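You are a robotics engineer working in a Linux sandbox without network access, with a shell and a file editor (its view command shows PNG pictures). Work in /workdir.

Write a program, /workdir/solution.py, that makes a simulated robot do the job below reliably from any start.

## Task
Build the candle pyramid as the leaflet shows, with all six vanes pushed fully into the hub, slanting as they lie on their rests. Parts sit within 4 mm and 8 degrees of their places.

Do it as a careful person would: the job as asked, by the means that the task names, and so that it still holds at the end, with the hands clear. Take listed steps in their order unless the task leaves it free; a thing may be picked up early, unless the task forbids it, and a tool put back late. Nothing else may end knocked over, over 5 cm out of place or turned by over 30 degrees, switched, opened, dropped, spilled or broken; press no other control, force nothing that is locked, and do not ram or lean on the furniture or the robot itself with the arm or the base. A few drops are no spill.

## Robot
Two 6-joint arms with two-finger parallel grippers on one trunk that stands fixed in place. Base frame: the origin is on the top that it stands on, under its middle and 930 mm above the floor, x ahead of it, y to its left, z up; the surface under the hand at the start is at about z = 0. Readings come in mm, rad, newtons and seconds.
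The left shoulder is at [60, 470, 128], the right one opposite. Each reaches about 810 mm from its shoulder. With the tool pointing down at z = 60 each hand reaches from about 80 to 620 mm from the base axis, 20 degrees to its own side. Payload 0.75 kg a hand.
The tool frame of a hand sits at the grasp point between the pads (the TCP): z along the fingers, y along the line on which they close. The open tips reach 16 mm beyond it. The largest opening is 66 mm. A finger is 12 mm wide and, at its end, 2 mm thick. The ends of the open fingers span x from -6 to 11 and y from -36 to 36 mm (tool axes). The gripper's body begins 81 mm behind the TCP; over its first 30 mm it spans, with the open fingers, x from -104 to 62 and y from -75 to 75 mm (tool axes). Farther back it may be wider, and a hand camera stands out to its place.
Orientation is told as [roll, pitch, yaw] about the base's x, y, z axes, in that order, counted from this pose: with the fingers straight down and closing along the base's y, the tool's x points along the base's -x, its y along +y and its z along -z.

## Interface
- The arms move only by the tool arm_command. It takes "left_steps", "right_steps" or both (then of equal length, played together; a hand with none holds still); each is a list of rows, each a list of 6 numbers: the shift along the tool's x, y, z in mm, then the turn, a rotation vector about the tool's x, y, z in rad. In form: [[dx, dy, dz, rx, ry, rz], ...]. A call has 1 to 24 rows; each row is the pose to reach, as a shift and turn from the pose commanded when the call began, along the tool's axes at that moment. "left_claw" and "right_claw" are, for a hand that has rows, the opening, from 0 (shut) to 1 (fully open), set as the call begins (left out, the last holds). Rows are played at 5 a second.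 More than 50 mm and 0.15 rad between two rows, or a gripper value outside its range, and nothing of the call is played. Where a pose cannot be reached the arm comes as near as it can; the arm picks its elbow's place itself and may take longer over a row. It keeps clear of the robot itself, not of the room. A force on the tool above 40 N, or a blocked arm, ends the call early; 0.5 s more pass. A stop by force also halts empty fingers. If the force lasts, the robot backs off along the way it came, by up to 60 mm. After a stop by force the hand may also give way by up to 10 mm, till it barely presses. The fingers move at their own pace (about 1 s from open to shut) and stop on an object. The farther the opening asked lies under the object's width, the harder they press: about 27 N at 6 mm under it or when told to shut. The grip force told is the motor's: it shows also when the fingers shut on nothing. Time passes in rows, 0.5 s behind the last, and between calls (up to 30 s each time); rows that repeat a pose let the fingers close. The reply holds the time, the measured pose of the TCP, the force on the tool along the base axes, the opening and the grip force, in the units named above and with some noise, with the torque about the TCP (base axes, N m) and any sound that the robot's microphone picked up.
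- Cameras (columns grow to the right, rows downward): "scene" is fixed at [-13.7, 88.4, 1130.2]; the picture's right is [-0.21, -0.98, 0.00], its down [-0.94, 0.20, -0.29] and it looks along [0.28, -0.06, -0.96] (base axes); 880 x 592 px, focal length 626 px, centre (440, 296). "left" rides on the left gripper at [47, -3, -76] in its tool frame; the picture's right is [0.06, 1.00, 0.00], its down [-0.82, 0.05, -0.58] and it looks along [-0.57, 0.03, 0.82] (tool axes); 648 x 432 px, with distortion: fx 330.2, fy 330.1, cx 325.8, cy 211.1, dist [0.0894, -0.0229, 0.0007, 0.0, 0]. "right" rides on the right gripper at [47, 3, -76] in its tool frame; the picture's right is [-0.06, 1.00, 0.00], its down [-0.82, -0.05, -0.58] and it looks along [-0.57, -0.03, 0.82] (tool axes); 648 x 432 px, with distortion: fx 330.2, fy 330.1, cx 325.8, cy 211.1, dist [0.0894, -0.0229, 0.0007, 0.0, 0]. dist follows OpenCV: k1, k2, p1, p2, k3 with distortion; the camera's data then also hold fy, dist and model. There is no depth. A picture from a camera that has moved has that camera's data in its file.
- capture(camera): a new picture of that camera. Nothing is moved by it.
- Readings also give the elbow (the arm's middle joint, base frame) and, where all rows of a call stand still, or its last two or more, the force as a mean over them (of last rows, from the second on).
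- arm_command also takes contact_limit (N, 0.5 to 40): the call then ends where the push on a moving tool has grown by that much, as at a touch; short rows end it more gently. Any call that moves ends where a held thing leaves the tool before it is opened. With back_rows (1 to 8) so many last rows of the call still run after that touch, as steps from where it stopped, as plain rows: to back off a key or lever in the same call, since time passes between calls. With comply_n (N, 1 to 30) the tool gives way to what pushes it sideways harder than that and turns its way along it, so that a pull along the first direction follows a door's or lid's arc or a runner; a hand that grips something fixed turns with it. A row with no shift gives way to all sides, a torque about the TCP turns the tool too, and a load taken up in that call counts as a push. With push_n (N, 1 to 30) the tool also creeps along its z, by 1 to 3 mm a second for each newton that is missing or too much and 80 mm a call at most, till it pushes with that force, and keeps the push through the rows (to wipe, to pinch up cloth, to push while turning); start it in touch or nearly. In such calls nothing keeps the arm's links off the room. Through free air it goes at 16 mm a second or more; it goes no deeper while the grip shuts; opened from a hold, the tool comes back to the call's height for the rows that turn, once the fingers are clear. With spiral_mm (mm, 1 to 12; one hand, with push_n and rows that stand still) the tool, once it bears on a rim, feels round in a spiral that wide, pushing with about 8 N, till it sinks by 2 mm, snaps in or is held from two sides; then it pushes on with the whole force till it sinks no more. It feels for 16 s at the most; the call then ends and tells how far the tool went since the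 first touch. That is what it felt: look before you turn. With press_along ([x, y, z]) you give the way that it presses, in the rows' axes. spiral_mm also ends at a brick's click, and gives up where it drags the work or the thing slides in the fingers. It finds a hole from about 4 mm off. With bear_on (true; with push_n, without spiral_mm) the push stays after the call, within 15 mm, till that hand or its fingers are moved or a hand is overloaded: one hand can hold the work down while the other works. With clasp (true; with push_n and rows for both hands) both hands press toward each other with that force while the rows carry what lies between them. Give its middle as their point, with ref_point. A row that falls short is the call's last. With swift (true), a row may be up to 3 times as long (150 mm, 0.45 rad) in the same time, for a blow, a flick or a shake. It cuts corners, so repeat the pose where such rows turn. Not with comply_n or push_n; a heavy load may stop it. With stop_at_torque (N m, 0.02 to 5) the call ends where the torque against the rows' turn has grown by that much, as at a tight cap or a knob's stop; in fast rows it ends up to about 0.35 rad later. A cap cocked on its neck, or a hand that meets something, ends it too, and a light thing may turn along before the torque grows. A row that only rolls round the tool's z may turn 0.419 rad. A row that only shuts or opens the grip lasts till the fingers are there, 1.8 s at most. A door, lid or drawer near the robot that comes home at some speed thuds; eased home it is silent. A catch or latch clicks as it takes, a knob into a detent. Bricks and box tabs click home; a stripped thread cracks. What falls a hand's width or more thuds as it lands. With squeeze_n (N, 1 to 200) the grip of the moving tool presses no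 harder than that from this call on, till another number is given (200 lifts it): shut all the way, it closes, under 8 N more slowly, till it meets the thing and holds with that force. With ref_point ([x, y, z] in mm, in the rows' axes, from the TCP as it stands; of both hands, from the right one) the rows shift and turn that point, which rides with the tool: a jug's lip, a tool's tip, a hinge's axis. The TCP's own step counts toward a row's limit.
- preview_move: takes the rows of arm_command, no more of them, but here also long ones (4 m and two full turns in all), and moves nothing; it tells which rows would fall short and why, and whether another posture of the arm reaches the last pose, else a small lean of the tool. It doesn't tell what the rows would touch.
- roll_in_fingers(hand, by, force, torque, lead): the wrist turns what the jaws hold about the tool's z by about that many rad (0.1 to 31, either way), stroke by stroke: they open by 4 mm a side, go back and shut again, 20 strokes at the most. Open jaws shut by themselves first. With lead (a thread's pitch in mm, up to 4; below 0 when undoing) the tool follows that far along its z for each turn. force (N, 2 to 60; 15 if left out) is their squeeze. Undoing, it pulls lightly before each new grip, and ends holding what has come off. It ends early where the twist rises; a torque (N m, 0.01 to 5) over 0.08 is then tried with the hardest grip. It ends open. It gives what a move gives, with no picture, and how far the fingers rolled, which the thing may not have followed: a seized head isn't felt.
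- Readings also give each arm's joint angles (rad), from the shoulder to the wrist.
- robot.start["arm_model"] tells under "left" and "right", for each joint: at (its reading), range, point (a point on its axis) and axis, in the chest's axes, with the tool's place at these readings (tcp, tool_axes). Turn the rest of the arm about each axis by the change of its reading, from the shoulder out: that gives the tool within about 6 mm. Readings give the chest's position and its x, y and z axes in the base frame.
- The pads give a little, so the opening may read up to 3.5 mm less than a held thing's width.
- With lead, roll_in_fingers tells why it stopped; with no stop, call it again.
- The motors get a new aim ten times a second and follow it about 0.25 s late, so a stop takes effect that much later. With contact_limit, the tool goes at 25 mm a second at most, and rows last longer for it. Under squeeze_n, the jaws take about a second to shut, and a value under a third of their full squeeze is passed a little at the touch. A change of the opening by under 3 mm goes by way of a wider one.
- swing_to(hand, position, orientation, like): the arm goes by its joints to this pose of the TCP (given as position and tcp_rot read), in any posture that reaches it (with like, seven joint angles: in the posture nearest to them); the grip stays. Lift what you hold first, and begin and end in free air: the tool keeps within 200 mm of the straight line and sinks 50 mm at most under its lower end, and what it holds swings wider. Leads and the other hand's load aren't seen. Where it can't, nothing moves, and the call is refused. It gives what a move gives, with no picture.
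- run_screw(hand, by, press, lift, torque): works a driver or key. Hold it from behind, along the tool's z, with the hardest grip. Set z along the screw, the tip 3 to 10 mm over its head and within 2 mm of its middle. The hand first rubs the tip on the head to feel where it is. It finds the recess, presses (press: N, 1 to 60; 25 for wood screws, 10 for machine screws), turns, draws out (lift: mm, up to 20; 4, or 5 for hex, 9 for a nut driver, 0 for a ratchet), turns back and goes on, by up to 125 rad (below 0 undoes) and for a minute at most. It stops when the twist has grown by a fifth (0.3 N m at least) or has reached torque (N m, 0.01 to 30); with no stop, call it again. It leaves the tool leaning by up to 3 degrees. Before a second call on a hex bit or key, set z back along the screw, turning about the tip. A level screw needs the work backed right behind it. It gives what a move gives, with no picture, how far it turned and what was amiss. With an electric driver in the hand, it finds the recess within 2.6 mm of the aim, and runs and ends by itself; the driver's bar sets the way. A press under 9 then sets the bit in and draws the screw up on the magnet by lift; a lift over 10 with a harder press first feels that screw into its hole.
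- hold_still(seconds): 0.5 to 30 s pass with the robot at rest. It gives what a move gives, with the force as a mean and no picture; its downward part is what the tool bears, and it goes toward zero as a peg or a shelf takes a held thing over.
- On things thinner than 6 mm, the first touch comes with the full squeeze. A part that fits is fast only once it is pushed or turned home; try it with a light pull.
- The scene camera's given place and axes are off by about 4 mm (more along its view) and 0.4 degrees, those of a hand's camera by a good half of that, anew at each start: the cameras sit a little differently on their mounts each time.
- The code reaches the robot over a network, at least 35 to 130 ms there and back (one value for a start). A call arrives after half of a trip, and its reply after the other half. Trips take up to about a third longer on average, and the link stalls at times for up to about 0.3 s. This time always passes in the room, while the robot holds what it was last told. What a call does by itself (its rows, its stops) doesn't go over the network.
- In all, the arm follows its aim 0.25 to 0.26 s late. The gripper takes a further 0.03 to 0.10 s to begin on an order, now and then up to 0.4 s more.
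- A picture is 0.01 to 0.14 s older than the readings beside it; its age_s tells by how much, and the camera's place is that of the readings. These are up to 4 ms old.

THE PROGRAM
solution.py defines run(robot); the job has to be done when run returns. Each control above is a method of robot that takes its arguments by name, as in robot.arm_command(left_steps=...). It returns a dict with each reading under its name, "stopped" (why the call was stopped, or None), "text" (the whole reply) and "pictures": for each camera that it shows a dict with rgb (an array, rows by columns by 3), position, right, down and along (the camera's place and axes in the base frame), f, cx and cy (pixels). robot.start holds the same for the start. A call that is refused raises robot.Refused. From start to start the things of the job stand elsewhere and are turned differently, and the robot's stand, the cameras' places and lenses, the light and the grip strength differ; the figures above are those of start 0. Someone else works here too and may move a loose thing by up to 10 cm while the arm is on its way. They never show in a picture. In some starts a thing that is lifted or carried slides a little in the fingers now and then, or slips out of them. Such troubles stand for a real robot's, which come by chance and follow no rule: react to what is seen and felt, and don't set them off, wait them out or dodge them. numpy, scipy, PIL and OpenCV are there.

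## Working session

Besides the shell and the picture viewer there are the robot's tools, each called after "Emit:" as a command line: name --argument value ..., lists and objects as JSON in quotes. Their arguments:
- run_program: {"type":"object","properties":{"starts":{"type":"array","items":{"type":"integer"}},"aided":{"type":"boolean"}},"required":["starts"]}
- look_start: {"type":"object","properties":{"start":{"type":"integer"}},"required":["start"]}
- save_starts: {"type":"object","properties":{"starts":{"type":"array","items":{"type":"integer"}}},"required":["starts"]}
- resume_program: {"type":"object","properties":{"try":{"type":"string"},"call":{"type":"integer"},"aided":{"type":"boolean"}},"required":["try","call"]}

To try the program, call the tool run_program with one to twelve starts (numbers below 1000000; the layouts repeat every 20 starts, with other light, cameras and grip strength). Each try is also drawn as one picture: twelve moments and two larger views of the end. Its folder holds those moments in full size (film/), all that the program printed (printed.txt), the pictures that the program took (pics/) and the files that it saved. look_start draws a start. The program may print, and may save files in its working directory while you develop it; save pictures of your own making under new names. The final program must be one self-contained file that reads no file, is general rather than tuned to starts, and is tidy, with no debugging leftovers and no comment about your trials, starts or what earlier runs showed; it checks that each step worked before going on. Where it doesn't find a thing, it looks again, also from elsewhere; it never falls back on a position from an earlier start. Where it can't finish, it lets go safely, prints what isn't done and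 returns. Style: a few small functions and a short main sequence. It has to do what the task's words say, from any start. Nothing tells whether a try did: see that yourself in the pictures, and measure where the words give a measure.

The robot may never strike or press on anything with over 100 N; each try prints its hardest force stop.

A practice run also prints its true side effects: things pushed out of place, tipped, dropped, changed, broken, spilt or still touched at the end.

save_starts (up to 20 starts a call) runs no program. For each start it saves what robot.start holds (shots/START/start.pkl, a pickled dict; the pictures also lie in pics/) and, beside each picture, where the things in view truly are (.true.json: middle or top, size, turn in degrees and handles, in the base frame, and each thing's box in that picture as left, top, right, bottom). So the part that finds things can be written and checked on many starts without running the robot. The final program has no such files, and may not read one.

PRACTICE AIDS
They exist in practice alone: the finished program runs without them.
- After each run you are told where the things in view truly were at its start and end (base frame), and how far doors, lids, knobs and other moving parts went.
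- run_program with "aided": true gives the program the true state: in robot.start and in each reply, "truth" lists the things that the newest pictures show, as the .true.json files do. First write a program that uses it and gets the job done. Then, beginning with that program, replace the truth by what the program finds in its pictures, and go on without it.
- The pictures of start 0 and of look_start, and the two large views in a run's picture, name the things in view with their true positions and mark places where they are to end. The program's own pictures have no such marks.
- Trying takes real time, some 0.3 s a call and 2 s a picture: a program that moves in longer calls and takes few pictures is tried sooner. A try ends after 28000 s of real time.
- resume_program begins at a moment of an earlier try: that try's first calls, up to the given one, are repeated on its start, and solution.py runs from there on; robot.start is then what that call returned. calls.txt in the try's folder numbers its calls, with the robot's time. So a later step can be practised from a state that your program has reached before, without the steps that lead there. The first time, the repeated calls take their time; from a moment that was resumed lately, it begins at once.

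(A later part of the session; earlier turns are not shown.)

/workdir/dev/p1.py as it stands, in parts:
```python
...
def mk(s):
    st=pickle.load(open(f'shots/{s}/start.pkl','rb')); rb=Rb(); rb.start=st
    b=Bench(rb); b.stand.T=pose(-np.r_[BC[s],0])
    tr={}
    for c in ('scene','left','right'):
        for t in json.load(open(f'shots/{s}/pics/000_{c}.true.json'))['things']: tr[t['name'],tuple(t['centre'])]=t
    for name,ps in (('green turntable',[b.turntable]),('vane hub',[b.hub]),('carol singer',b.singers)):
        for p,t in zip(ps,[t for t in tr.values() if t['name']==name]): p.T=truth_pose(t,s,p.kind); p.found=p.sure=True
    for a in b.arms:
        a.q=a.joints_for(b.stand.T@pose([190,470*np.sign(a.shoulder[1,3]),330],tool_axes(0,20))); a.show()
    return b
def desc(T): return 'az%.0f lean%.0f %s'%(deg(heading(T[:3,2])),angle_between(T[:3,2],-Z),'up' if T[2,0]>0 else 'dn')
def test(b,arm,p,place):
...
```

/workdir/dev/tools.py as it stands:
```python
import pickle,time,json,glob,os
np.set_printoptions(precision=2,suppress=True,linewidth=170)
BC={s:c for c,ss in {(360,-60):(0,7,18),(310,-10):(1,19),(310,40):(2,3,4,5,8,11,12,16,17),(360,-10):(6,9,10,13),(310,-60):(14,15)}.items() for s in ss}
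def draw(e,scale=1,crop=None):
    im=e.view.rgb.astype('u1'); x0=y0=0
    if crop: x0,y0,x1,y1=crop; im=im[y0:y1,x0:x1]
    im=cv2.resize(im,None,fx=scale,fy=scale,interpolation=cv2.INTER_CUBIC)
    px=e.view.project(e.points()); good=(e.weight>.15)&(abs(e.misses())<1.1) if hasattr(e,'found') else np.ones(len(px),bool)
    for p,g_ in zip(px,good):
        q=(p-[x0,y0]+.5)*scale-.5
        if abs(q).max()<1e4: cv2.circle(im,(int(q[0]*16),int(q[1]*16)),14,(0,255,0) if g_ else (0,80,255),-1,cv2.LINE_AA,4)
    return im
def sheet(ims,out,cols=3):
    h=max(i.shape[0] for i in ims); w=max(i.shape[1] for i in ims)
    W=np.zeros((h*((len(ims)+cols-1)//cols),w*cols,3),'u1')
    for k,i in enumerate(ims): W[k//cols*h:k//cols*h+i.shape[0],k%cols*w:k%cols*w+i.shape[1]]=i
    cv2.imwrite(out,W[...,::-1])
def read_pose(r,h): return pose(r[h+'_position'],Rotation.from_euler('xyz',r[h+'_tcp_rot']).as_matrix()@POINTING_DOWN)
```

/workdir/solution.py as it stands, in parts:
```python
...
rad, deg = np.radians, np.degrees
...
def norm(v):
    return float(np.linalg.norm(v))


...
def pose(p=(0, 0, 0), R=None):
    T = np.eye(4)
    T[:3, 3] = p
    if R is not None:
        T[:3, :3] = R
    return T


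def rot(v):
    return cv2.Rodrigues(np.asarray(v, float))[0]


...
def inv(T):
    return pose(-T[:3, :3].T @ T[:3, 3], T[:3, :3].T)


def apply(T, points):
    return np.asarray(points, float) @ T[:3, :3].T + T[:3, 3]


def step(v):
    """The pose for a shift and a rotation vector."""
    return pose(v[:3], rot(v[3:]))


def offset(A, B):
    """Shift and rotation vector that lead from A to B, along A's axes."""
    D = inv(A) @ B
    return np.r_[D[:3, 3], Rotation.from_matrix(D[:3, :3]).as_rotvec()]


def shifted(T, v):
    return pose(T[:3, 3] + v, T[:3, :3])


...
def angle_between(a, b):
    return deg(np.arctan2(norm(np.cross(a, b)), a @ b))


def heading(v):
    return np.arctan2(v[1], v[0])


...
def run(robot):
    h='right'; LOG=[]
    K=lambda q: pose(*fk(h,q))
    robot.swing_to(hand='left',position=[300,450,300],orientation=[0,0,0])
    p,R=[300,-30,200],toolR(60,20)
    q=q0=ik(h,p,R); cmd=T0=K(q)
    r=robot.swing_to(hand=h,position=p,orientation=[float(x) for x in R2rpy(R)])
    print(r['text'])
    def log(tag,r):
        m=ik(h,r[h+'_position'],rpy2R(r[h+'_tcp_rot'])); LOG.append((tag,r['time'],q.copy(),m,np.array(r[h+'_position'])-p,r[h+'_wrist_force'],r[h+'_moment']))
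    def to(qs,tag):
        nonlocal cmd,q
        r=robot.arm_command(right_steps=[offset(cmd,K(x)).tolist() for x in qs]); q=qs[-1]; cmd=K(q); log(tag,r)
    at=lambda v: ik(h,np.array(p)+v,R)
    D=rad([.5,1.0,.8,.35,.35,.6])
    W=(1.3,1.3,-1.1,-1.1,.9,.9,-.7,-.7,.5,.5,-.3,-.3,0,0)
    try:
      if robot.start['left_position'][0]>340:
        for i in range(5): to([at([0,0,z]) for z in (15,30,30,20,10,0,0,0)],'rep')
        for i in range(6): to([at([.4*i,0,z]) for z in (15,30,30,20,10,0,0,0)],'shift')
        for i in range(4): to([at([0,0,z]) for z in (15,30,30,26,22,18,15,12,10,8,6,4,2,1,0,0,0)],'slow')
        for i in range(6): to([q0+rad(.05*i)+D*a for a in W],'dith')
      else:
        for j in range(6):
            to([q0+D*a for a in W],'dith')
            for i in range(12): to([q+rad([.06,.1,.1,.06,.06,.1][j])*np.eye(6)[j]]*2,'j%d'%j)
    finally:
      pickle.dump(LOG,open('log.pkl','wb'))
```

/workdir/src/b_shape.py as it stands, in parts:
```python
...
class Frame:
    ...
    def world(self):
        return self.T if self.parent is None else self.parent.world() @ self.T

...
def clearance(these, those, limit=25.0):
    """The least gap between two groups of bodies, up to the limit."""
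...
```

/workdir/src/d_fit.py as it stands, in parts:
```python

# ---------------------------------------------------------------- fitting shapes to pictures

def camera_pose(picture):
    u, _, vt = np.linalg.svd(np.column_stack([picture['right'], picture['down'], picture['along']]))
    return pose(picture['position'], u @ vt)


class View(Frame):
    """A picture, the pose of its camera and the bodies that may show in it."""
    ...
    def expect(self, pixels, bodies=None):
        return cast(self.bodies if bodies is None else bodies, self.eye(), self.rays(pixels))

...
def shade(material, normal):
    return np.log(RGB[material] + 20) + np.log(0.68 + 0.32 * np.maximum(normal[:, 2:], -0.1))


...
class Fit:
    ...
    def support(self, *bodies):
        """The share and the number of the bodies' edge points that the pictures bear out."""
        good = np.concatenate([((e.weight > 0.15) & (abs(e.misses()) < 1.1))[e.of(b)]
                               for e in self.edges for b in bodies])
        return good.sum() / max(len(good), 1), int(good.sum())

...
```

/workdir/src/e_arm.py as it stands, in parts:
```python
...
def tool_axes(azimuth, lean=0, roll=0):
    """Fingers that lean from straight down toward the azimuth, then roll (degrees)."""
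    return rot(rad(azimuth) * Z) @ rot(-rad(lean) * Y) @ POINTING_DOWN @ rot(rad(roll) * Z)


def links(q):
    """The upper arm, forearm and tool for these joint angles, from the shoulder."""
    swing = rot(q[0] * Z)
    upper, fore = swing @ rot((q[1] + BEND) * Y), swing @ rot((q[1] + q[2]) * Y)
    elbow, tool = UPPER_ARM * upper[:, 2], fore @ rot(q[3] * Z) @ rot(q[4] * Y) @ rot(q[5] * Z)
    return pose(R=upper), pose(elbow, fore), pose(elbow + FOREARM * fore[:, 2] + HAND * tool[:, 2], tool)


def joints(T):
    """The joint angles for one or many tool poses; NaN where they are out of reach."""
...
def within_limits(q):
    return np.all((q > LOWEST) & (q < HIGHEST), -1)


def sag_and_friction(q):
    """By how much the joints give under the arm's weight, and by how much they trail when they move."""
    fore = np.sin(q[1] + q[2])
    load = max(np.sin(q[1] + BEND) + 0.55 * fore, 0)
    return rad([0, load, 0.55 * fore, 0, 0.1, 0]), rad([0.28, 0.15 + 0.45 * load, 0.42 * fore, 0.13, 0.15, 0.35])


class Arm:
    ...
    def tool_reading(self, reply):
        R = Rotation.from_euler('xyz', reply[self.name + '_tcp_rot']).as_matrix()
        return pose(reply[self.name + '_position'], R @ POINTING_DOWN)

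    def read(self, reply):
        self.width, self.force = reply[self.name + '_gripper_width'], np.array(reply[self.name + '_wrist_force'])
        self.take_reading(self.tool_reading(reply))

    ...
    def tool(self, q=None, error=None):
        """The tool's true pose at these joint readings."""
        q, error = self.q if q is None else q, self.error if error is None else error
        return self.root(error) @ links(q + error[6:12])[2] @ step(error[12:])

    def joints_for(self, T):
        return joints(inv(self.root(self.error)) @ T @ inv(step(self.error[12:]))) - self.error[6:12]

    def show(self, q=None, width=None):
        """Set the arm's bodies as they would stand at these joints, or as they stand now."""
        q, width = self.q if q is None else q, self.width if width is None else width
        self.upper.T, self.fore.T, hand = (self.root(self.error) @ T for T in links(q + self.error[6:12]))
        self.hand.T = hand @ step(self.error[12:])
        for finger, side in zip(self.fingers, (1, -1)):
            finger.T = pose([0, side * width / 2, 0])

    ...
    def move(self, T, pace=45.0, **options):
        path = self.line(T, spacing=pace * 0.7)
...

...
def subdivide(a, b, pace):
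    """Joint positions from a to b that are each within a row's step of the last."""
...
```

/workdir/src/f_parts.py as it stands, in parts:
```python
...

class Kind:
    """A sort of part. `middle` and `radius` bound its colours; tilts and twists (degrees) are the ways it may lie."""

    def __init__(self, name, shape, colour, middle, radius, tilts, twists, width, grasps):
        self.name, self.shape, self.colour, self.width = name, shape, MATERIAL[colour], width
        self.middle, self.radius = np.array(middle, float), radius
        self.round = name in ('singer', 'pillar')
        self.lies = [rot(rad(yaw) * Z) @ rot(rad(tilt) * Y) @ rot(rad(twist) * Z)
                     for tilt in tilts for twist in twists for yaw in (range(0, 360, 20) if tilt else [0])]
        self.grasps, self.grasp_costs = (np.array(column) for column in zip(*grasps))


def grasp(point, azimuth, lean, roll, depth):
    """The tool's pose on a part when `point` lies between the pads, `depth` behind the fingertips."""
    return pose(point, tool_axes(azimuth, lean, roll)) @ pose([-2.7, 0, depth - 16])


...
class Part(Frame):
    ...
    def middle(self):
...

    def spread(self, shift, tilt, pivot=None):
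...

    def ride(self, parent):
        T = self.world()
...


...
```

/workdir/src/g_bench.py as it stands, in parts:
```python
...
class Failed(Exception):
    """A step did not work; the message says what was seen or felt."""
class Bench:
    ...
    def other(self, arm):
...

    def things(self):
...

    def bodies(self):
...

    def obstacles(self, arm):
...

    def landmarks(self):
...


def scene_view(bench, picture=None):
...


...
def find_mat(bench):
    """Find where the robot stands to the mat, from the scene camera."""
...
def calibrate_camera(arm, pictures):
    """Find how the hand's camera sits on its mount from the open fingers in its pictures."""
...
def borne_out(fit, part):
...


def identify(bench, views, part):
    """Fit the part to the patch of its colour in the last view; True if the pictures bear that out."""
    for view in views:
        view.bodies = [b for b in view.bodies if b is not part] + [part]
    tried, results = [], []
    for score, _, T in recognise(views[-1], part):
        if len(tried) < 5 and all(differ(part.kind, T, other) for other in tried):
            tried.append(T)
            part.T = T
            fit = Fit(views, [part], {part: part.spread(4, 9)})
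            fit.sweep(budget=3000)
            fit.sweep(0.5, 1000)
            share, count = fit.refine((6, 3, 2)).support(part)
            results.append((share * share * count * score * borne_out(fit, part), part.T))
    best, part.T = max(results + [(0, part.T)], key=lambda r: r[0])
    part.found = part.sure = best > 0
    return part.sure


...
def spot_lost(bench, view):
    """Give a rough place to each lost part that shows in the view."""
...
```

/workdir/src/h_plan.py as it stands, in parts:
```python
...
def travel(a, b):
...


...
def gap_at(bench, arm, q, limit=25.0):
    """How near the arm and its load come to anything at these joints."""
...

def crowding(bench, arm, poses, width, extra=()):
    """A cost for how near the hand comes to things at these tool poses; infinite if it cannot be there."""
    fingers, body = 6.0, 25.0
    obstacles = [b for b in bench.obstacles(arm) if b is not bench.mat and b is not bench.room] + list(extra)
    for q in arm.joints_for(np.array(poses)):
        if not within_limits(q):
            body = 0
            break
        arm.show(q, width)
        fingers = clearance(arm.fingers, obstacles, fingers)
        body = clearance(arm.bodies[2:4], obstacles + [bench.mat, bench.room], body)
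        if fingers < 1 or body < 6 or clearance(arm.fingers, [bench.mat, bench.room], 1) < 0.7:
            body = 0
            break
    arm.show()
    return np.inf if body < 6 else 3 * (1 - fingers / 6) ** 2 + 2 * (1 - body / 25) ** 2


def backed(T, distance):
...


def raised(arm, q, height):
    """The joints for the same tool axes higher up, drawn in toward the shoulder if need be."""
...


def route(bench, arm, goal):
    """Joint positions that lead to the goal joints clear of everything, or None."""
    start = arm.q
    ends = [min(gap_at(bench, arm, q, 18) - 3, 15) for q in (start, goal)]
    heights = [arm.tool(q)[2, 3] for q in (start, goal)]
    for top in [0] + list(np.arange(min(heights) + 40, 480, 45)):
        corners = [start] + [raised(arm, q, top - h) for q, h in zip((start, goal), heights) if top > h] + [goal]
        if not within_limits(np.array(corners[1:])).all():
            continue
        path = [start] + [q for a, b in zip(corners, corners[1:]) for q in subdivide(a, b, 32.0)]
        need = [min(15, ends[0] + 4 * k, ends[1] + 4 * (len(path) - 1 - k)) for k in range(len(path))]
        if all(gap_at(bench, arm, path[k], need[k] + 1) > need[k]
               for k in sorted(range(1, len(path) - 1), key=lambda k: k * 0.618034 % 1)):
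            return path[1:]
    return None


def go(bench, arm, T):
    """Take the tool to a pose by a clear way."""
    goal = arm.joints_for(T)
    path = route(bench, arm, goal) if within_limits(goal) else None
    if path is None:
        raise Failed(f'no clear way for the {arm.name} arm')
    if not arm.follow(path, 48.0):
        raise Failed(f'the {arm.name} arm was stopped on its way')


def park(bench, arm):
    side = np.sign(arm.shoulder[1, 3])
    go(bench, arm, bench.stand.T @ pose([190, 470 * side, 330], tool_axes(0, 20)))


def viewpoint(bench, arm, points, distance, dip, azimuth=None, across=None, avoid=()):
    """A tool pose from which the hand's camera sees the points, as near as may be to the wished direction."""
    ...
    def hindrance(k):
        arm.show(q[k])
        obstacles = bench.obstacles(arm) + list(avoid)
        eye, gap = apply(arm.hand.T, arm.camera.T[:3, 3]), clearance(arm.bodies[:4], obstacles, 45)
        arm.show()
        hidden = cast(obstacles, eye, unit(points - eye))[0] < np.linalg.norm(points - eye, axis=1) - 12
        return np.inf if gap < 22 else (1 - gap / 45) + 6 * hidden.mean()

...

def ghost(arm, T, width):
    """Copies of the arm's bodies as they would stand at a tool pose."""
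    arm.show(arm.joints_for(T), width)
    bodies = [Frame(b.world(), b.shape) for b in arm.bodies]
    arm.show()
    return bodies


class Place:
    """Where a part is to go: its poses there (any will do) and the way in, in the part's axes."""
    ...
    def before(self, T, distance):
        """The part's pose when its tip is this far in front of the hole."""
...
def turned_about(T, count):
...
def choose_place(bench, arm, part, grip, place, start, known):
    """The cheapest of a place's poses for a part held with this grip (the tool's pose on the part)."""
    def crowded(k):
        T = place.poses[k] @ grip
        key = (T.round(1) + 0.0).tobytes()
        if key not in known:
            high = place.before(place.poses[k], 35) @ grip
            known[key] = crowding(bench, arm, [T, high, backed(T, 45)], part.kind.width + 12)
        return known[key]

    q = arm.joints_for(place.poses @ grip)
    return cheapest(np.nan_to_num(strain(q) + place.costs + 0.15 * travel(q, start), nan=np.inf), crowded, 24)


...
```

```bash
cd /workdir && cat > src/i_hands.py <<'EOF'


# ---------------------------------------------------------------- taking a part and putting it in

def examine(bench, arm, part):
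    """Look at a roughly known part from close by, and from a second side if need be; returns the views."""
    views, azimuth = [], None
    for dip in (60, 50):
        points = part.middle() + np.array([0 * Z, 12 * X, -12 * X, 12 * Y, -12 * Y])
        go(bench, arm, viewpoint(bench, arm, points, 140 + 1.6 * part.kind.radius, dip, across=azimuth))
        part.sure = False
        views += look(bench, [arm]).views
        azimuth = heading(arm.camera.T[:3, 2] @ arm.hand.T[:3, :3].T)
        if identify(bench, views, part):
            return views
        part.found = True
    part.found = False
    raise Failed(f'the {part.kind.name} is not where it was seen')


def settle(arm, T, point, way, tolerance):
    """Trim the arm till a point of the tool is where pose T puts it, as seen along `way`."""
    goal = arm.joints_for(T)
    for _ in range(4):
        miss = apply(arm.tool(), point) - apply(T, point)
        if norm(miss - 0.7 * way * (miss @ way)) < tolerance:
            break
        arm.trim += 0.6 * (arm.q - goal)
        arm.follow([goal])
    return miss


def pick(bench, arm, part, place):
    views = [] if part.sure else examine(bench, arm, part)
    grip, _ = choose_grasp(bench, arm, part, place)
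    if grip is None:
        raise Failed(f'no grasp for the {part.kind.name}')
    go(bench, arm, backed(part.T @ grip, 55))
    if not borne_out(look(bench, [arm], {part: part.spread(2.5, 4)}, views), part):
        part.sure = False
        raise Failed(f'the {part.kind.name} is not as it was seen')
    T = part.T @ grip
    arm.grip(part.kind.width + 14)
    arm.move(backed(T, 14))
    arm.trim += 0.6 * (arm.q - arm.joints_for(backed(T, 14)))
    arm.move(T, 8.0)
    settle(arm, T, PAD, 0 * Z, 1.5)
    arm.grip(0)
    part.sure = False
    if abs(arm.width + 1.5 - part.kind.width) > 3.5:
        width = arm.width
        let_go(arm, part)
        raise Failed(f'the fingers shut to {width:.1f} mm on the {part.kind.name}')
    part.ride(arm.hand)
    part.T[1, 3] -= apply(part.T, apply(grip, PAD))[1]
    arm.held = part
    up = part.world()[:3, 2] if part.world()[2, 2] > 0.85 else Z
    arm.move(shifted(arm.tool(), 18 * up + 17 * Z), 12.0)


def let_go(arm, part):
    """Ease the arm, open the fingers and draw them back."""
    arm.follow([arm.q])
    if arm.held:
        part.ride(None)
    arm.held = None
    arm.grip(part.kind.width + 12)
    arm.move(backed(arm.tool(), 45), 20.0)
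    arm.grip(FULL_OPENING)


def measure_hold(bench, arm, place, shift, tilt):
    """See how the part sits in the fingers, and where its place is."""
    part = arm.held
    pivot = apply(inv(part.T), PAD)
    doubts = {part: part.spread(shift, tilt, pivot), **{p: p.spread(1, 1.5) for p in place.watch}}
    fit = look(bench, [arm, bench.other(arm)], doubts)
    if not borne_out(fit, part):
        raise Failed(f'the {part.kind.name} was not seen in the fingers')


def put_in(bench, arm, part, place):
    grip = inv(part.T)
    k, _ = choose_place(bench, arm, part, grip, place, arm.q, {})
    if k is None:
        raise Failed(f'no way to put the {part.kind.name} in')
    goal = place.poses[k]
    way, tip = goal[:3, :3] @ place.way, apply(goal, place.tip)
    avoid = [b for T in (goal @ grip, backed(goal @ grip, 45), place.before(goal, 45) @ grip)
             for b in ghost(arm, T, part.kind.width + 12)]
    watcher = bench.other(arm)
    points = tip - np.outer(place.depth + np.array([1, 10, 25, 40]), way)
    go(bench, watcher, viewpoint(bench, watcher, points, 190, 35, across=heading((goal @ grip)[:3, 2]), avoid=avoid))
    go(bench, arm, place.before(goal, 35) @ grip)
    arm.move(place.before(goal, 15) @ grip, 12.0)
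    measure_hold(bench, arm, place, 2, 4)
    for _ in range(2):
        T = place.before(goal, 4) @ inv(part.T)
        arm.move(T, 6.0)
        settle(arm, T, apply(part.T, place.tip), way, 0.8)
        measure_hold(bench, arm, place, 0.5, 1)
        miss = apply(part.world(), place.tip) - tip
        if norm(np.cross(miss, way)) < 1.2:
            break
    seat(bench, arm, part, place, goal)
    let_go(arm, part)
    look(bench, [arm, watcher], {part: part.spread(1.5, 2)})
    part.sure = part.fitted = True


def seat(bench, arm, part, place, goal):
    way, tip = goal[:3, :3] @ place.way, apply(goal, place.tip)
    left = lambda: (tip - apply(part.world(), place.tip)) @ way
    T = goal @ inv(part.T)
    arm.move(shifted(T, 4 * way), 3.0)
    print('   pushed: left %.1f' % left(), arm.force, arm.width)
    for radius in (1.5, 3.0):
        if left() > 1.0:
            a, b = np.linalg.svd([way])[2][1:]
            centre = shifted(T, (min(5 - left(), 4)) * way)
            ring = [radius * min(k / 6, 1) * (a * np.cos(k * 0.6) + b * np.sin(k * 0.6)) for k in range(20)] + [0 * a]
            arm.follow(arm.joints_for(np.array([shifted(centre, v) for v in ring])))
            print('   wiggled: left %.1f' % left(), arm.force, arm.width)
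            arm.move(shifted(T, 5 * way), 3.0)
            print('   pushed: left %.1f' % left(), arm.force, arm.width)
    measure_hold(bench, arm, place, 1.5, 3)
    print('   seen: left %.1f' % left(), offset(goal, part.world()))
EOF
cat > src/j_job.py <<'EOF'


# ---------------------------------------------------------------- the job

def survey(bench):
    """Find the mat and the loose parts, and learn where the hands truly are."""
    for arm in bench.arms:
        arm.follow([raised(arm, arm.q, max(320 - arm.tool()[2, 3], 5))], **{arm.name + '_claw': 1.0})
    find_mat(bench)
    for arm in bench.arms:
        park(bench, arm)
    spot_lost(bench, scene_view(bench))
    for arm in bench.arms:
        side = np.sign(arm.shoulder[1, 3])
        calibrate_camera(arm, [bench.robot.start['pictures'][arm.name],
                               bench.robot.capture(camera=arm.name)['pictures'][arm.name]])
        for x, y, distance, dip, azimuth in ((0, 150, 350, 60, 60), (60, 200, 300, 55, 0), (0, 80, 280, 40, 80),
                                             (-60, 220, 300, 60, 130), (30, 260, 300, 75, 50)):
            points = np.array([[x, y * side, 30.0]])
            go(bench, arm, viewpoint(bench, arm, points, distance, dip, rad(-side * azimuth)))
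            spot_lost(bench, look(bench, [arm]).views[0])
        park(bench, arm)


def fit_part(bench, arm, part, place):
    for attempt in range(3):
        try:
            if not arm.held:
                pick(bench, arm, part, place)
            return put_in(bench, arm, part, place)
        except Failed as problem:
            print(problem)
    raise Failed('gave up')


def build(bench):
    fit_part(bench, bench.left, bench.turntable, Place(turned_about(pose([0, 0, 24]), 24), 12))
    for singer, hole in zip(bench.singers, SINGER_HOLES):
        look(bench, [bench.left], {bench.turntable: bench.turntable.spread(0.5, [1, 1, 25])})
        place = Place(turned_about(bench.turntable.T @ pose(hole - SINGER_PEG * Z), 24), SINGER_PEG)
        fit_part(bench, bench.right, singer, place)
    for pillar, hole in zip(bench.pillars, PILLAR_HOLES):
        fit_part(bench, bench.left, pillar, Place(turned_about(pose(hole + 21 * Z), 24), PILLAR_PEG))


def run(robot):
    bench = Bench(robot)
    survey(bench)
    build(bench)
EOF
python3 - <<'EOF'
s=open('/workdir/src/f_parts.py').read()
s=s.replace("pose([-2.7, 0, depth - 16])","pose([-PAD[0], 0, depth - 16])").replace("class Kind:","PAD = np.array([2.7, 0, 9])       # the middle of the fingers' hold, in the tool's axes\n\n\nclass Kind:")
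open('/workdir/src/f_parts.py','w').write(s)
s=open('/workdir/src/h_plan.py').read()
s=s.replace("0.15 * travel(q, start)","0.4 * travel(q, start)")
open('/workdir/src/h_plan.py','w').write(s)
EOF
cat > dev/debug.py <<'EOF'

# ---- development hooks
LOG=dict(follow=[],calls=[]); NLOOK=[0]; NCALL=[0]; NOW=[0.]
def fmt(T): return '%s tilt%.1f yaw%.1f'%(T[:3,3].round(1),angle_between(T[:3,2],Z),deg(heading(T[:3,0])))
def desc(T): return 'az%.0f lean%.0f %s'%(deg(heading(T[:3,2])),angle_between(T[:3,2],-Z),'up' if T[2,0]>0 else 'dn')
class Spy:
    def __init__(s,r): s.r=r; s.start=r.start; s.Refused=r.Refused
    def __getattr__(s,n):
        def f(**k):
            NCALL[0]+=1
            r=getattr(s.r,n)(**k)
            if r.get('time'): NOW[0]=r['time']
            extra=[l for l in r['text'].split('\n') if l and not l.startswith(('time','left_','right_','chest'))] if n!='capture' else []
            if r.get('stopped') or extra: print('  ! call',NCALL[0],n,r.get('stopped'),extra)
            return r
        return f
_look=look
def look(bench,arms,doubts=None,earlier=()):
    t=time.process_time(); before=[a.tool() for a in arms]; P0={p:p.T.copy() for p in doubts or {}}
    fit=_look(bench,arms,doubts,earlier); NLOOK[0]+=1
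    s=' look%d c%d t%.0f'%(NLOOK[0],NCALL[0],NOW[0])
    for a,T in zip(arms,before):
        o=offset(T,a.tool()); s+=' %s %.1fmm %.2fd'%(a.name[0],norm(o[:3]),deg(norm(o[3:])))
    s+=' marks %.2f/%d'%fit.support(*bench.landmarks())
    for p,T in P0.items():
        o=offset(T,p.T); s+=' | %s %.2f/%d d%.1f,%.1f %s'%(p.kind.name,*fit.support(p),norm(o[:3]),deg(norm(o[3:])),fmt(p.world()))
    print(s+' cpu%.1f'%(time.process_time()-t))
    ims=[draw(e) for e in fit.edges[:len(arms)]]
    cv2.imwrite('L%03d.jpg'%NLOOK[0],np.hstack(ims)[...,::-1],[1,90])
    return fit
_follow=Arm.follow
def follow(self,path,*a,**k):
    q0=self.q; r=_follow(self,path,*a,**k)
    LOG['follow'].append((self.name,NOW[0],q0,np.array(path),self.aim,self.q,self.way.copy(),self.trim.copy(),self.force,self.held.kind.name if self.held else None))
    return r
Arm.follow=follow
_settle=settle
def settle(arm,T,point,way,tol):
    n=NCALL[0]; m0=apply(arm.tool(),point)-apply(T,point); m=_settle(arm,T,point,way,tol); print('  settle',m0,'->',apply(arm.tool(),point)-apply(T,point),NCALL[0]-n,'calls; trim',deg(arm.trim)); return m
_cg=choose_grasp
def choose_grasp(bench,arm,part,place):
    t=time.process_time(); g,c=_cg(bench,arm,part,place)
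    print(' grasp',part.kind.name,fmt(part.T),None if g is None else desc(part.T@g),'cost %.1f cpu%.1f'%(c,time.process_time()-t)); return g,c
_grip=Arm.grip
def grip(self,w,**k):
    _grip(self,w,**k)
    if w==0: print('  gripped',self.width)
Arm.grip=grip
_id=identify
def identify(bench,views,part):
    t=time.process_time(); r=_id(bench,views,part); print(' identify',part.kind.name,r,fmt(part.T),'cpu%.1f'%(time.process_time()-t)); return r
def save_state(bench,tag):
    st=dict(stand=bench.stand.T,scene=bench.scene_error,base=bench.base.T,parts=[(p.T,p.found,p.sure,p.fitted,None if p.parent is None else ('hand' if p.parent in [a.hand for a in bench.arms] else bench.parts.index(p.parent))) for p in bench.parts],
      arms=[dict(error=a.error,covariance=a.covariance,nominal_camera=a.nominal_camera,aim=a.aim,way=a.way,trim=a.trim,q=a.q,width=a.width,cam=a.camera.T,held=bench.parts.index(a.held) if a.held else None) for a in bench.arms])
    pickle.dump(st,open('S%04d.pkl'%NCALL[0],'wb')); print('== state',tag,'call',NCALL[0],'t%.0f'%NOW[0])
def load_state(bench,f):
    st=pickle.load(open(f,'rb')); bench.stand.T=st['stand']; bench.scene_error=st['scene']; bench.base.T=st['base']
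    for p,x in zip(bench.parts,st['parts']):
        p.T,p.found,p.sure,p.fitted=x[:4]; p.parent=bench.parts[x[4]] if isinstance(x[4],int) else None
    for a,d in zip(bench.arms,st['arms']):
        a.camera.T=d.pop('cam'); h=d.pop('held'); a.__dict__.update(d); a.show()
        if h is not None: a.held=bench.parts[h]; a.held.parent=a.hand
    NCALL[0]=int(f[-8:-4])
_fp=fit_part
def fit_part(bench,*a,**k):
    save_state(bench,'before '+[x for x in a if isinstance(x,Part)][0].kind.name); return _fp(bench,*a,**k)
_run=run
def run(robot):
    try:
        robot=Spy(robot)
        if not RESUME: return _run(robot)
        robot.start=dict(robot.start,pictures=pickle.load(open('/workdir/shots/0/start.pkl','rb'))['pictures'])
        if 'left_position' not in robot.start: robot.start.update({k:v for k,v in robot.hold_still(seconds=.5).items() if k!='pictures'})
        bench=Bench(robot); load_state(bench,'/workdir/runs/'+RESUME); resumed(bench)
    finally: pickle.dump(LOG,open('log.pkl','wb'))
def resumed(bench): build(bench)
EOF
cat > dev/mk.sh <<'EOF'
#!/bin/sh
# mk.sh [resume-state] [extra file]: solution.py with development hooks
cd /workdir; (cat src/[a-y]_*.py dev/tools.py; echo "RESUME='$1'"; cat dev/debug.py $2) > solution.py; python3 -m py_compile solution.py
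EOF
chmod +x dev/mk.sh; dev/mk.sh; wc -l solution.py; export OMP_NUM_THREADS=1
cat > dev/fake.py <<'EOF'
"Dry run on a kinematic stand-in with pictures ray-cast from the model (catches coding slips)."
import sys,os
src=open('/workdir/solution.py').read(); exec(compile(src,'solution.py','exec'))
os.makedirs('/tmp/fake',exist_ok=True)
s=int(sys.argv[1]); st=pickle.load(open(f'/workdir/shots/{s}/start.pkl','rb'))
class Fake:
    class Refused(Exception): pass
    def __init__(f):
        f.start=st; f.b=b=Bench(f); b.stand.T=pose(-np.r_[BC[s],0]); f.t=0
        tr={}
        for c in ('scene','left','right'):
            for t in json.load(open(f'/workdir/shots/{s}/pics/000_{c}.true.json'))['things']: tr[t['name'],tuple(t['centre'])]=t
        for name,ps in (('green turntable',[b.turntable]),('vane hub',[b.hub]),('carol singer',b.singers)):
            for p,t in zip(ps,[t for t in tr.values() if t['name']==name]):
                R=rot(rad(t['yaw'])*Z)@rot(rad(t['tilt'])*Y); p.T=pose(np.array(t['centre'])-np.r_[BC[s],0]-R@(sum(p.kind.shape.bounds)/2),R); p.found=True
        f.cmd={a.name:a.tool_reading(st) for a in b.arms}
        for a in b.arms: a.show()
    def reply(f):
        r=dict(stopped=None,text='',time=f.t)
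        for a in f.b.arms:
            T=a.shoulder@links(a.q)[2]; n=a.name
            r.update({n+'_position':T[:3,3],n+'_tcp_rot':Rotation.from_matrix(T[:3,:3]@POINTING_DOWN).as_euler('xyz'),n+'_gripper_width':a.width,n+'_wrist_force':np.zeros(3),n+'_moment':np.zeros(3),n+'_gripper_force':0})
        return r
    def goto(f,a,T):
        q=joints(inv(a.shoulder)@T); sg,fr=sag_and_friction(a.q); sg,fr=sag_and_friction(q+sg); a.q=np.clip(a.q,q+sg-fr,q+sg+fr); a.show()
    def swing_to(f,hand,position,orientation):
        f.cmd[hand]=pose(position,Rotation.from_euler('xyz',orientation).as_matrix()@POINTING_DOWN); f.goto(getattr(f.b,hand),f.cmd[hand]); f.t+=1.2; return f.reply()
    def hold_still(f,seconds): f.t+=seconds; return f.reply()
    def arm_command(f,**k):
        for a in f.b.arms:
            rows=k.get(a.name+'_steps')
            if not rows: continue
            T0=last=f.cmd[a.name]; assert len(rows)<=24; f.t+=.6+.2*len(rows)
            if a.name+'_claw' in k:
                w=k[a.name+'_claw']*66; f.t+=.6
                if a.held and w>a.width: a.held.ride(None); a.held=None
                if w==0:
                    p=min([p for p in f.b.parts if p.found],key=lambda p:p.shape.gap(apply(inv(p.world())@a.hand.T,PAD)[None],50)); w=p.kind.width-1.5; a.held=p; p.ride(a.hand)
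                a.width=w; a.show()
            for r in rows:
                T=T0@step(np.array(r)); o=offset(last,T); assert norm(o[:3])<=50 and norm(o[3:])<=.15,o; last=T; f.goto(a,T)
            f.cmd[a.name]=T
        return f.reply()
    def capture(f,camera):
        p=dict(st['pictures'][camera])
        if camera!='scene':
            a=getattr(f.b,camera); T=a.shoulder@links(a.q)[2]@a.nominal_camera
            p.update(position=T[:3,3],right=T[:3,0],down=T[:3,1],along=T[:3,2])
        v=View(p,camera_pose(p),f.b.stand,f.b.bodies()); w,h=v.size
        px=np.mgrid[0:h:2,0:w:2].reshape(2,-1).T[:,::-1]+.5
        out=[v.expect(c) for c in np.array_split(px,8)]
        col=np.vstack([np.exp(shade(o[1],o[2]))-20 for o in out]).reshape(h//2,w//2,3)
        p['rgb']=cv2.resize(np.clip(col,0,255).astype('u1'),(w,h)); return dict(pictures={camera:p},text='')
os.chdir('/tmp/fake'); run(Fake())
EOF
timeout 550 python3 dev/fake.py 16 2>&1 | tail -70
```

```text
1546 solution.py
 look1 c11 t16 l 1.7mm 0.23d marks 0.98/488 cpu0.6
 look2 c13 t18 l 1.3mm 0.08d marks 0.98/359 cpu0.4
 look3 c15 t20 l 0.6mm 0.12d marks 0.99/436 cpu0.4
 look4 c17 t23 l 0.3mm 0.03d marks 1.00/404 cpu0.4
 look5 c19 t26 l 0.2mm 0.02d marks 0.98/384 cpu0.4
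 look6 c23 t31 r 2.2mm 0.64d marks 0.97/485 cpu0.6
 look7 c25 t34 r 1.1mm 0.33d marks 0.96/384 cpu0.4
 look8 c27 t35 r 1.3mm 0.12d marks 1.00/470 cpu0.4
 look9 c29 t39 r 0.2mm 0.07d marks 1.00/448 cpu0.4
 look10 c31 t41 r 0.0mm 0.05d marks 0.98/404 cpu0.4
== state before turntable call 32 t44
 look11 c34 t49 l 0.3mm 0.03d marks 0.99/248 cpu0.3
 identify turntable True [-189.    48.     0.7] tilt0.0 yaw-7.9 cpu0.8
 grasp turntable [-189.    48.     0.7] tilt0.0 yaw-7.9 az-158 lean25 dn cost 0.3 cpu0.9
 look12 c36 t51 l 0.1mm 0.04d marks 0.99/267 | turntable 1.00/858 d0.0,0.1 [-189.1   48.     0.6] tilt0.1 yaw-7.9 cpu0.6
  settle [ 0.   -0.   -0.01] -> [ 0.   -0.   -0.01] 0 calls; trim [ 0.  0. -0. -0.  0. -0.]
  gripped 4.3
 look13 c46 t66 l 0.2mm 0.04d r 1.4mm 0.13d marks 0.99/680 | turntable 0.98/878 d0.1,0.0 [-0.1  0.  51. ] tilt0.1 yaw45.0 cpu1.1
  settle [-0.    0.   -0.02] -> [-0.    0.   -0.02] 0 calls; trim [ 0.  0. -0. -0.  0. -0.]
 look14 c49 t68 l 0.0mm 0.03d r 0.0mm 0.01d marks 1.00/702 | turntable 0.98/886 d0.0,0.2 [ 0.  0. 40.] tilt0.0 yaw44.8 cpu1.0
   pushed: left -4.0 [0. 0. 0.] 4.3
 look15 c52 t70 l 0.0mm 0.01d r 0.0mm 0.00d marks 0.99/804 | turntable 0.99/911 d0.0,0.1 [-0.  0. 20.] tilt0.1 yaw45.1 cpu1.1
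   seen: left -4.0 [ 0.01  0.01 -4.01  0.   -0.    0.  ]
 look16 c58 t75 l 0.0mm 0.01d r 0.0mm 0.00d marks 0.99/774 | turntable 1.00/939 d0.0,0.1 [ 0.  0. 20.] tilt0.0 yaw45.1 cpu1.1
 look17 c59 t75 l 0.0mm 0.01d marks 0.98/352 | turntable 1.00/333 d0.1,0.1 [ 0.1 -0.  19.9] tilt0.1 yaw45.2 cpu0.5
== state before singer call 59 t75
 look18 c61 t78 r 0.3mm 0.04d marks 0.98/276 cpu0.4
 identify singer True [  90.  -293.2   12.6] tilt0.8 yaw0.0 cpu0.7
 grasp singer [  90.  -293.2   12.6] tilt0.8 yaw0.0 None cost inf cpu2.4
no grasp for the singer
 grasp singer [  90.  -293.2   12.6] tilt0.8 yaw0.0 None cost inf cpu2.4
no grasp for the singer
 grasp singer [  90.  -293.2   12.6] tilt0.8 yaw0.0 None cost inf cpu2.3
no grasp for the singer
Traceback (most recent call last):
  File "/workdir/dev/fake.py", line 54, in <module>
    os.chdir('/tmp/fake'); run(Fake())
                           ~~~^^^^^^^^
  File "solution.py", line 1541, in run
  File "solution.py", line 1451, in run
  File "solution.py", line 1443, in build
  File "solution.py", line 1536, in fit_part
  File "solution.py", line 1435, in fit_part
Failed: gave up
```

```bash
cd /workdir && python3 - <<'EOF'
s=open('/workdir/src/h_plan.py').read()
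s=s.replace("""    obstacles = [b for b in bench.obstacles(arm) if b is not bench.mat and b is not bench.room] + list(extra)
""","""    obstacles = [b for b in bench.things() if b not in (bench.mat, bench.room, arm.held)]
""").replace("poses, width, extra=())","poses, width)")
s=s.replace("""    goal = arm.joints_for(T)
    path = route(bench, arm, goal) if within_limits(goal) else None
    if path is None:
""","""    goal, other = arm.joints_for(T), bench.other(arm)
    if not within_limits(goal):
        raise Failed(f'the {arm.name} arm cannot reach')
    path = route(bench, arm, goal) if clearance(ghost(arm, T), other.bodies, 30) > 20 or not make_way else None
    if path is None and make_way and not other.held:
        park(bench, other)
        path = route(bench, arm, goal)
    if path is None:
""").replace("def go(bench, arm, T):","def go(bench, arm, T, make_way=True):").replace("tool_axes(0, 20)))","tool_axes(0, 20)), False)").replace("def ghost(arm, T, width):","def ghost(arm, T, width=None):")
s=s.replace("""        obstacles = bench.obstacles(arm) + list(avoid)
""","""        obstacles = [b for b in bench.things() if b is not bench.other(arm).held] + list(avoid)
""")
s=s.replace("""    if not within_limits(goal):
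        raise Failed(f'the {arm.name} arm cannot""","""    if not within_limits(goal):
        raise Failed(f'the {arm.name} arm cannot""")
open('/workdir/src/h_plan.py','w').write(s)
s=open('/workdir/src/i_hands.py').read()
s=s.replace("""    avoid = [b for T in""","""    avoid = arm.bodies + [b for T in""")
open('/workdir/src/i_hands.py','w').write(s)
EOF
wc -l src/*; dev/mk.sh; export OMP_NUM_THREADS=1; timeout 550 python3 dev/fake.py 16 2>&1 | tail -n +24 | grep -v -e settle -e '^ look'
```

```text
   82 src/a_geom.py
  197 src/b_shape.py
  133 src/c_model.py
  257 src/d_fit.py
  176 src/e_arm.py
  108 src/f_parts.py
  139 src/g_bench.py
  188 src/h_plan.py
  127 src/i_hands.py
   49 src/j_job.py
 1456 total
== state before singer call 59 t75
 identify singer True [  90.  -293.2   12.6] tilt0.8 yaw0.0 cpu0.6
 grasp singer [  90.  -293.2   12.6] tilt0.8 yaw0.0 az150 lean46 dn cost 1.6 cpu1.2
  gripped 17.5
no clear way for the right arm
no clear way for the right arm
no clear way for the right arm
Traceback (most recent call last):
  File "/workdir/dev/fake.py", line 54, in <module>
    os.chdir('/tmp/fake'); run(Fake())
                           ~~~^^^^^^^^
  File "solution.py", line 1546, in run
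  File "solution.py", line 1456, in run
  File "solution.py", line 1448, in build
  File "solution.py", line 1541, in fit_part
  File "solution.py", line 1440, in fit_part
Failed: gave up
```

```bash
cd /workdir && python3 - <<'EOF'
s=open('/workdir/src/h_plan.py').read()
a=s.index("def route("); b=s.index("def go(")
s=s[:a]+'''def route(bench, arm, goal):
    """Joint positions that lead to the goal joints clear of everything, or None: up, across and down."""
    ends = [(q, arm.tool(q)[2, 3], min(gap_at(bench, arm, q, 20) * 0.6 - 0.5, 12)) for q in (arm.q, goal)]
    for top in [0] + list(np.arange(min(ends[0][1], ends[1][1]) + 40, 480, 40)):
        (a, need_a), (b, need_b) = ((raised(arm, q, top - z), 12) if top > z else (q, need) for q, z, need in ends)
        if not within_limits(np.array([a, b])).all():
            continue
        up, across, down = subdivide(arm.q, a, 25.0), subdivide(a, b, 30.0), subdivide(b, goal, 25.0)
        checks = [(q, min(12, need_a + 3 * k, need_b + 3 * (len(across) - 1 - k))) for k, q in enumerate(across)]
        checks += [(q, ends[0][2]) for q in up] + [(q, ends[1][2]) for q in down]
        checks = [checks[k] for k in np.argsort(np.arange(len(checks)) * 0.618034 % 1)]
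        if all(gap_at(bench, arm, q, need + 1) > need for q, need in checks):
            return up * (top > ends[0][1]) + [b] + down * (top > ends[1][1])
    return None


'''+s[b:]
s=s.replace("return up * (top > ends[0][1]) + [b] + down * (top > ends[1][1])","return up * int(top > ends[0][1]) + subdivide(a, b, 44.0) + down * int(top > ends[1][1])")
open('/workdir/src/h_plan.py','w').write(s)
EOF
dev/mk.sh; export OMP_NUM_THREADS=1; timeout 550 python3 dev/fake.py 16 2>&1 | tail -n +24 | grep -v -e settle -e '^ look' -e pushed -e seen -e gripped
```

```text
(no output)
```

```bash
cd /workdir && ls && wc -l src/*.py dev/*.py && cat dev/mk.sh
```

```text
__pycache__
dev
pics
runs
shots
solution.py
src
start0
    82 src/a_geom.py
   197 src/b_shape.py
   133 src/c_model.py
   257 src/d_fit.py
   176 src/e_arm.py
   108 src/f_parts.py
   139 src/g_bench.py
   187 src/h_plan.py
   127 src/i_hands.py
    49 src/j_job.py
    13 dev/base0.py
    76 dev/debug.py
     4 dev/dump.py
     3 dev/dv.py
    28 dev/e_fric.py
    54 dev/fake.py
    20 dev/kin0.py
    14 dev/mont.py
    34 dev/p1.py
     1 dev/params.py
    56 dev/pmodel.py
    23 dev/t1.py
    15 dev/t10.py
    18 dev/t11.py
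    18 dev/t12.py
    24 dev/t13.py
    23 dev/t14.py
    23 dev/t2.py
    38 dev/t3.py
    12 dev/t4.py
    13 dev/t5.py
    26 dev/t6.py
    18 dev/t7.py
    14 dev/t8.py
    22 dev/t9.py
    18 dev/tools.py
  2063 total
#!/bin/sh
# mk.sh [resume-state] [extra file]: solution.py with development hooks
cd /workdir; (cat src/[a-y]_*.py dev/tools.py; echo "RESUME='$1'"; cat dev/debug.py $2) > solution.py; python3 -m py_compile solution.py
```

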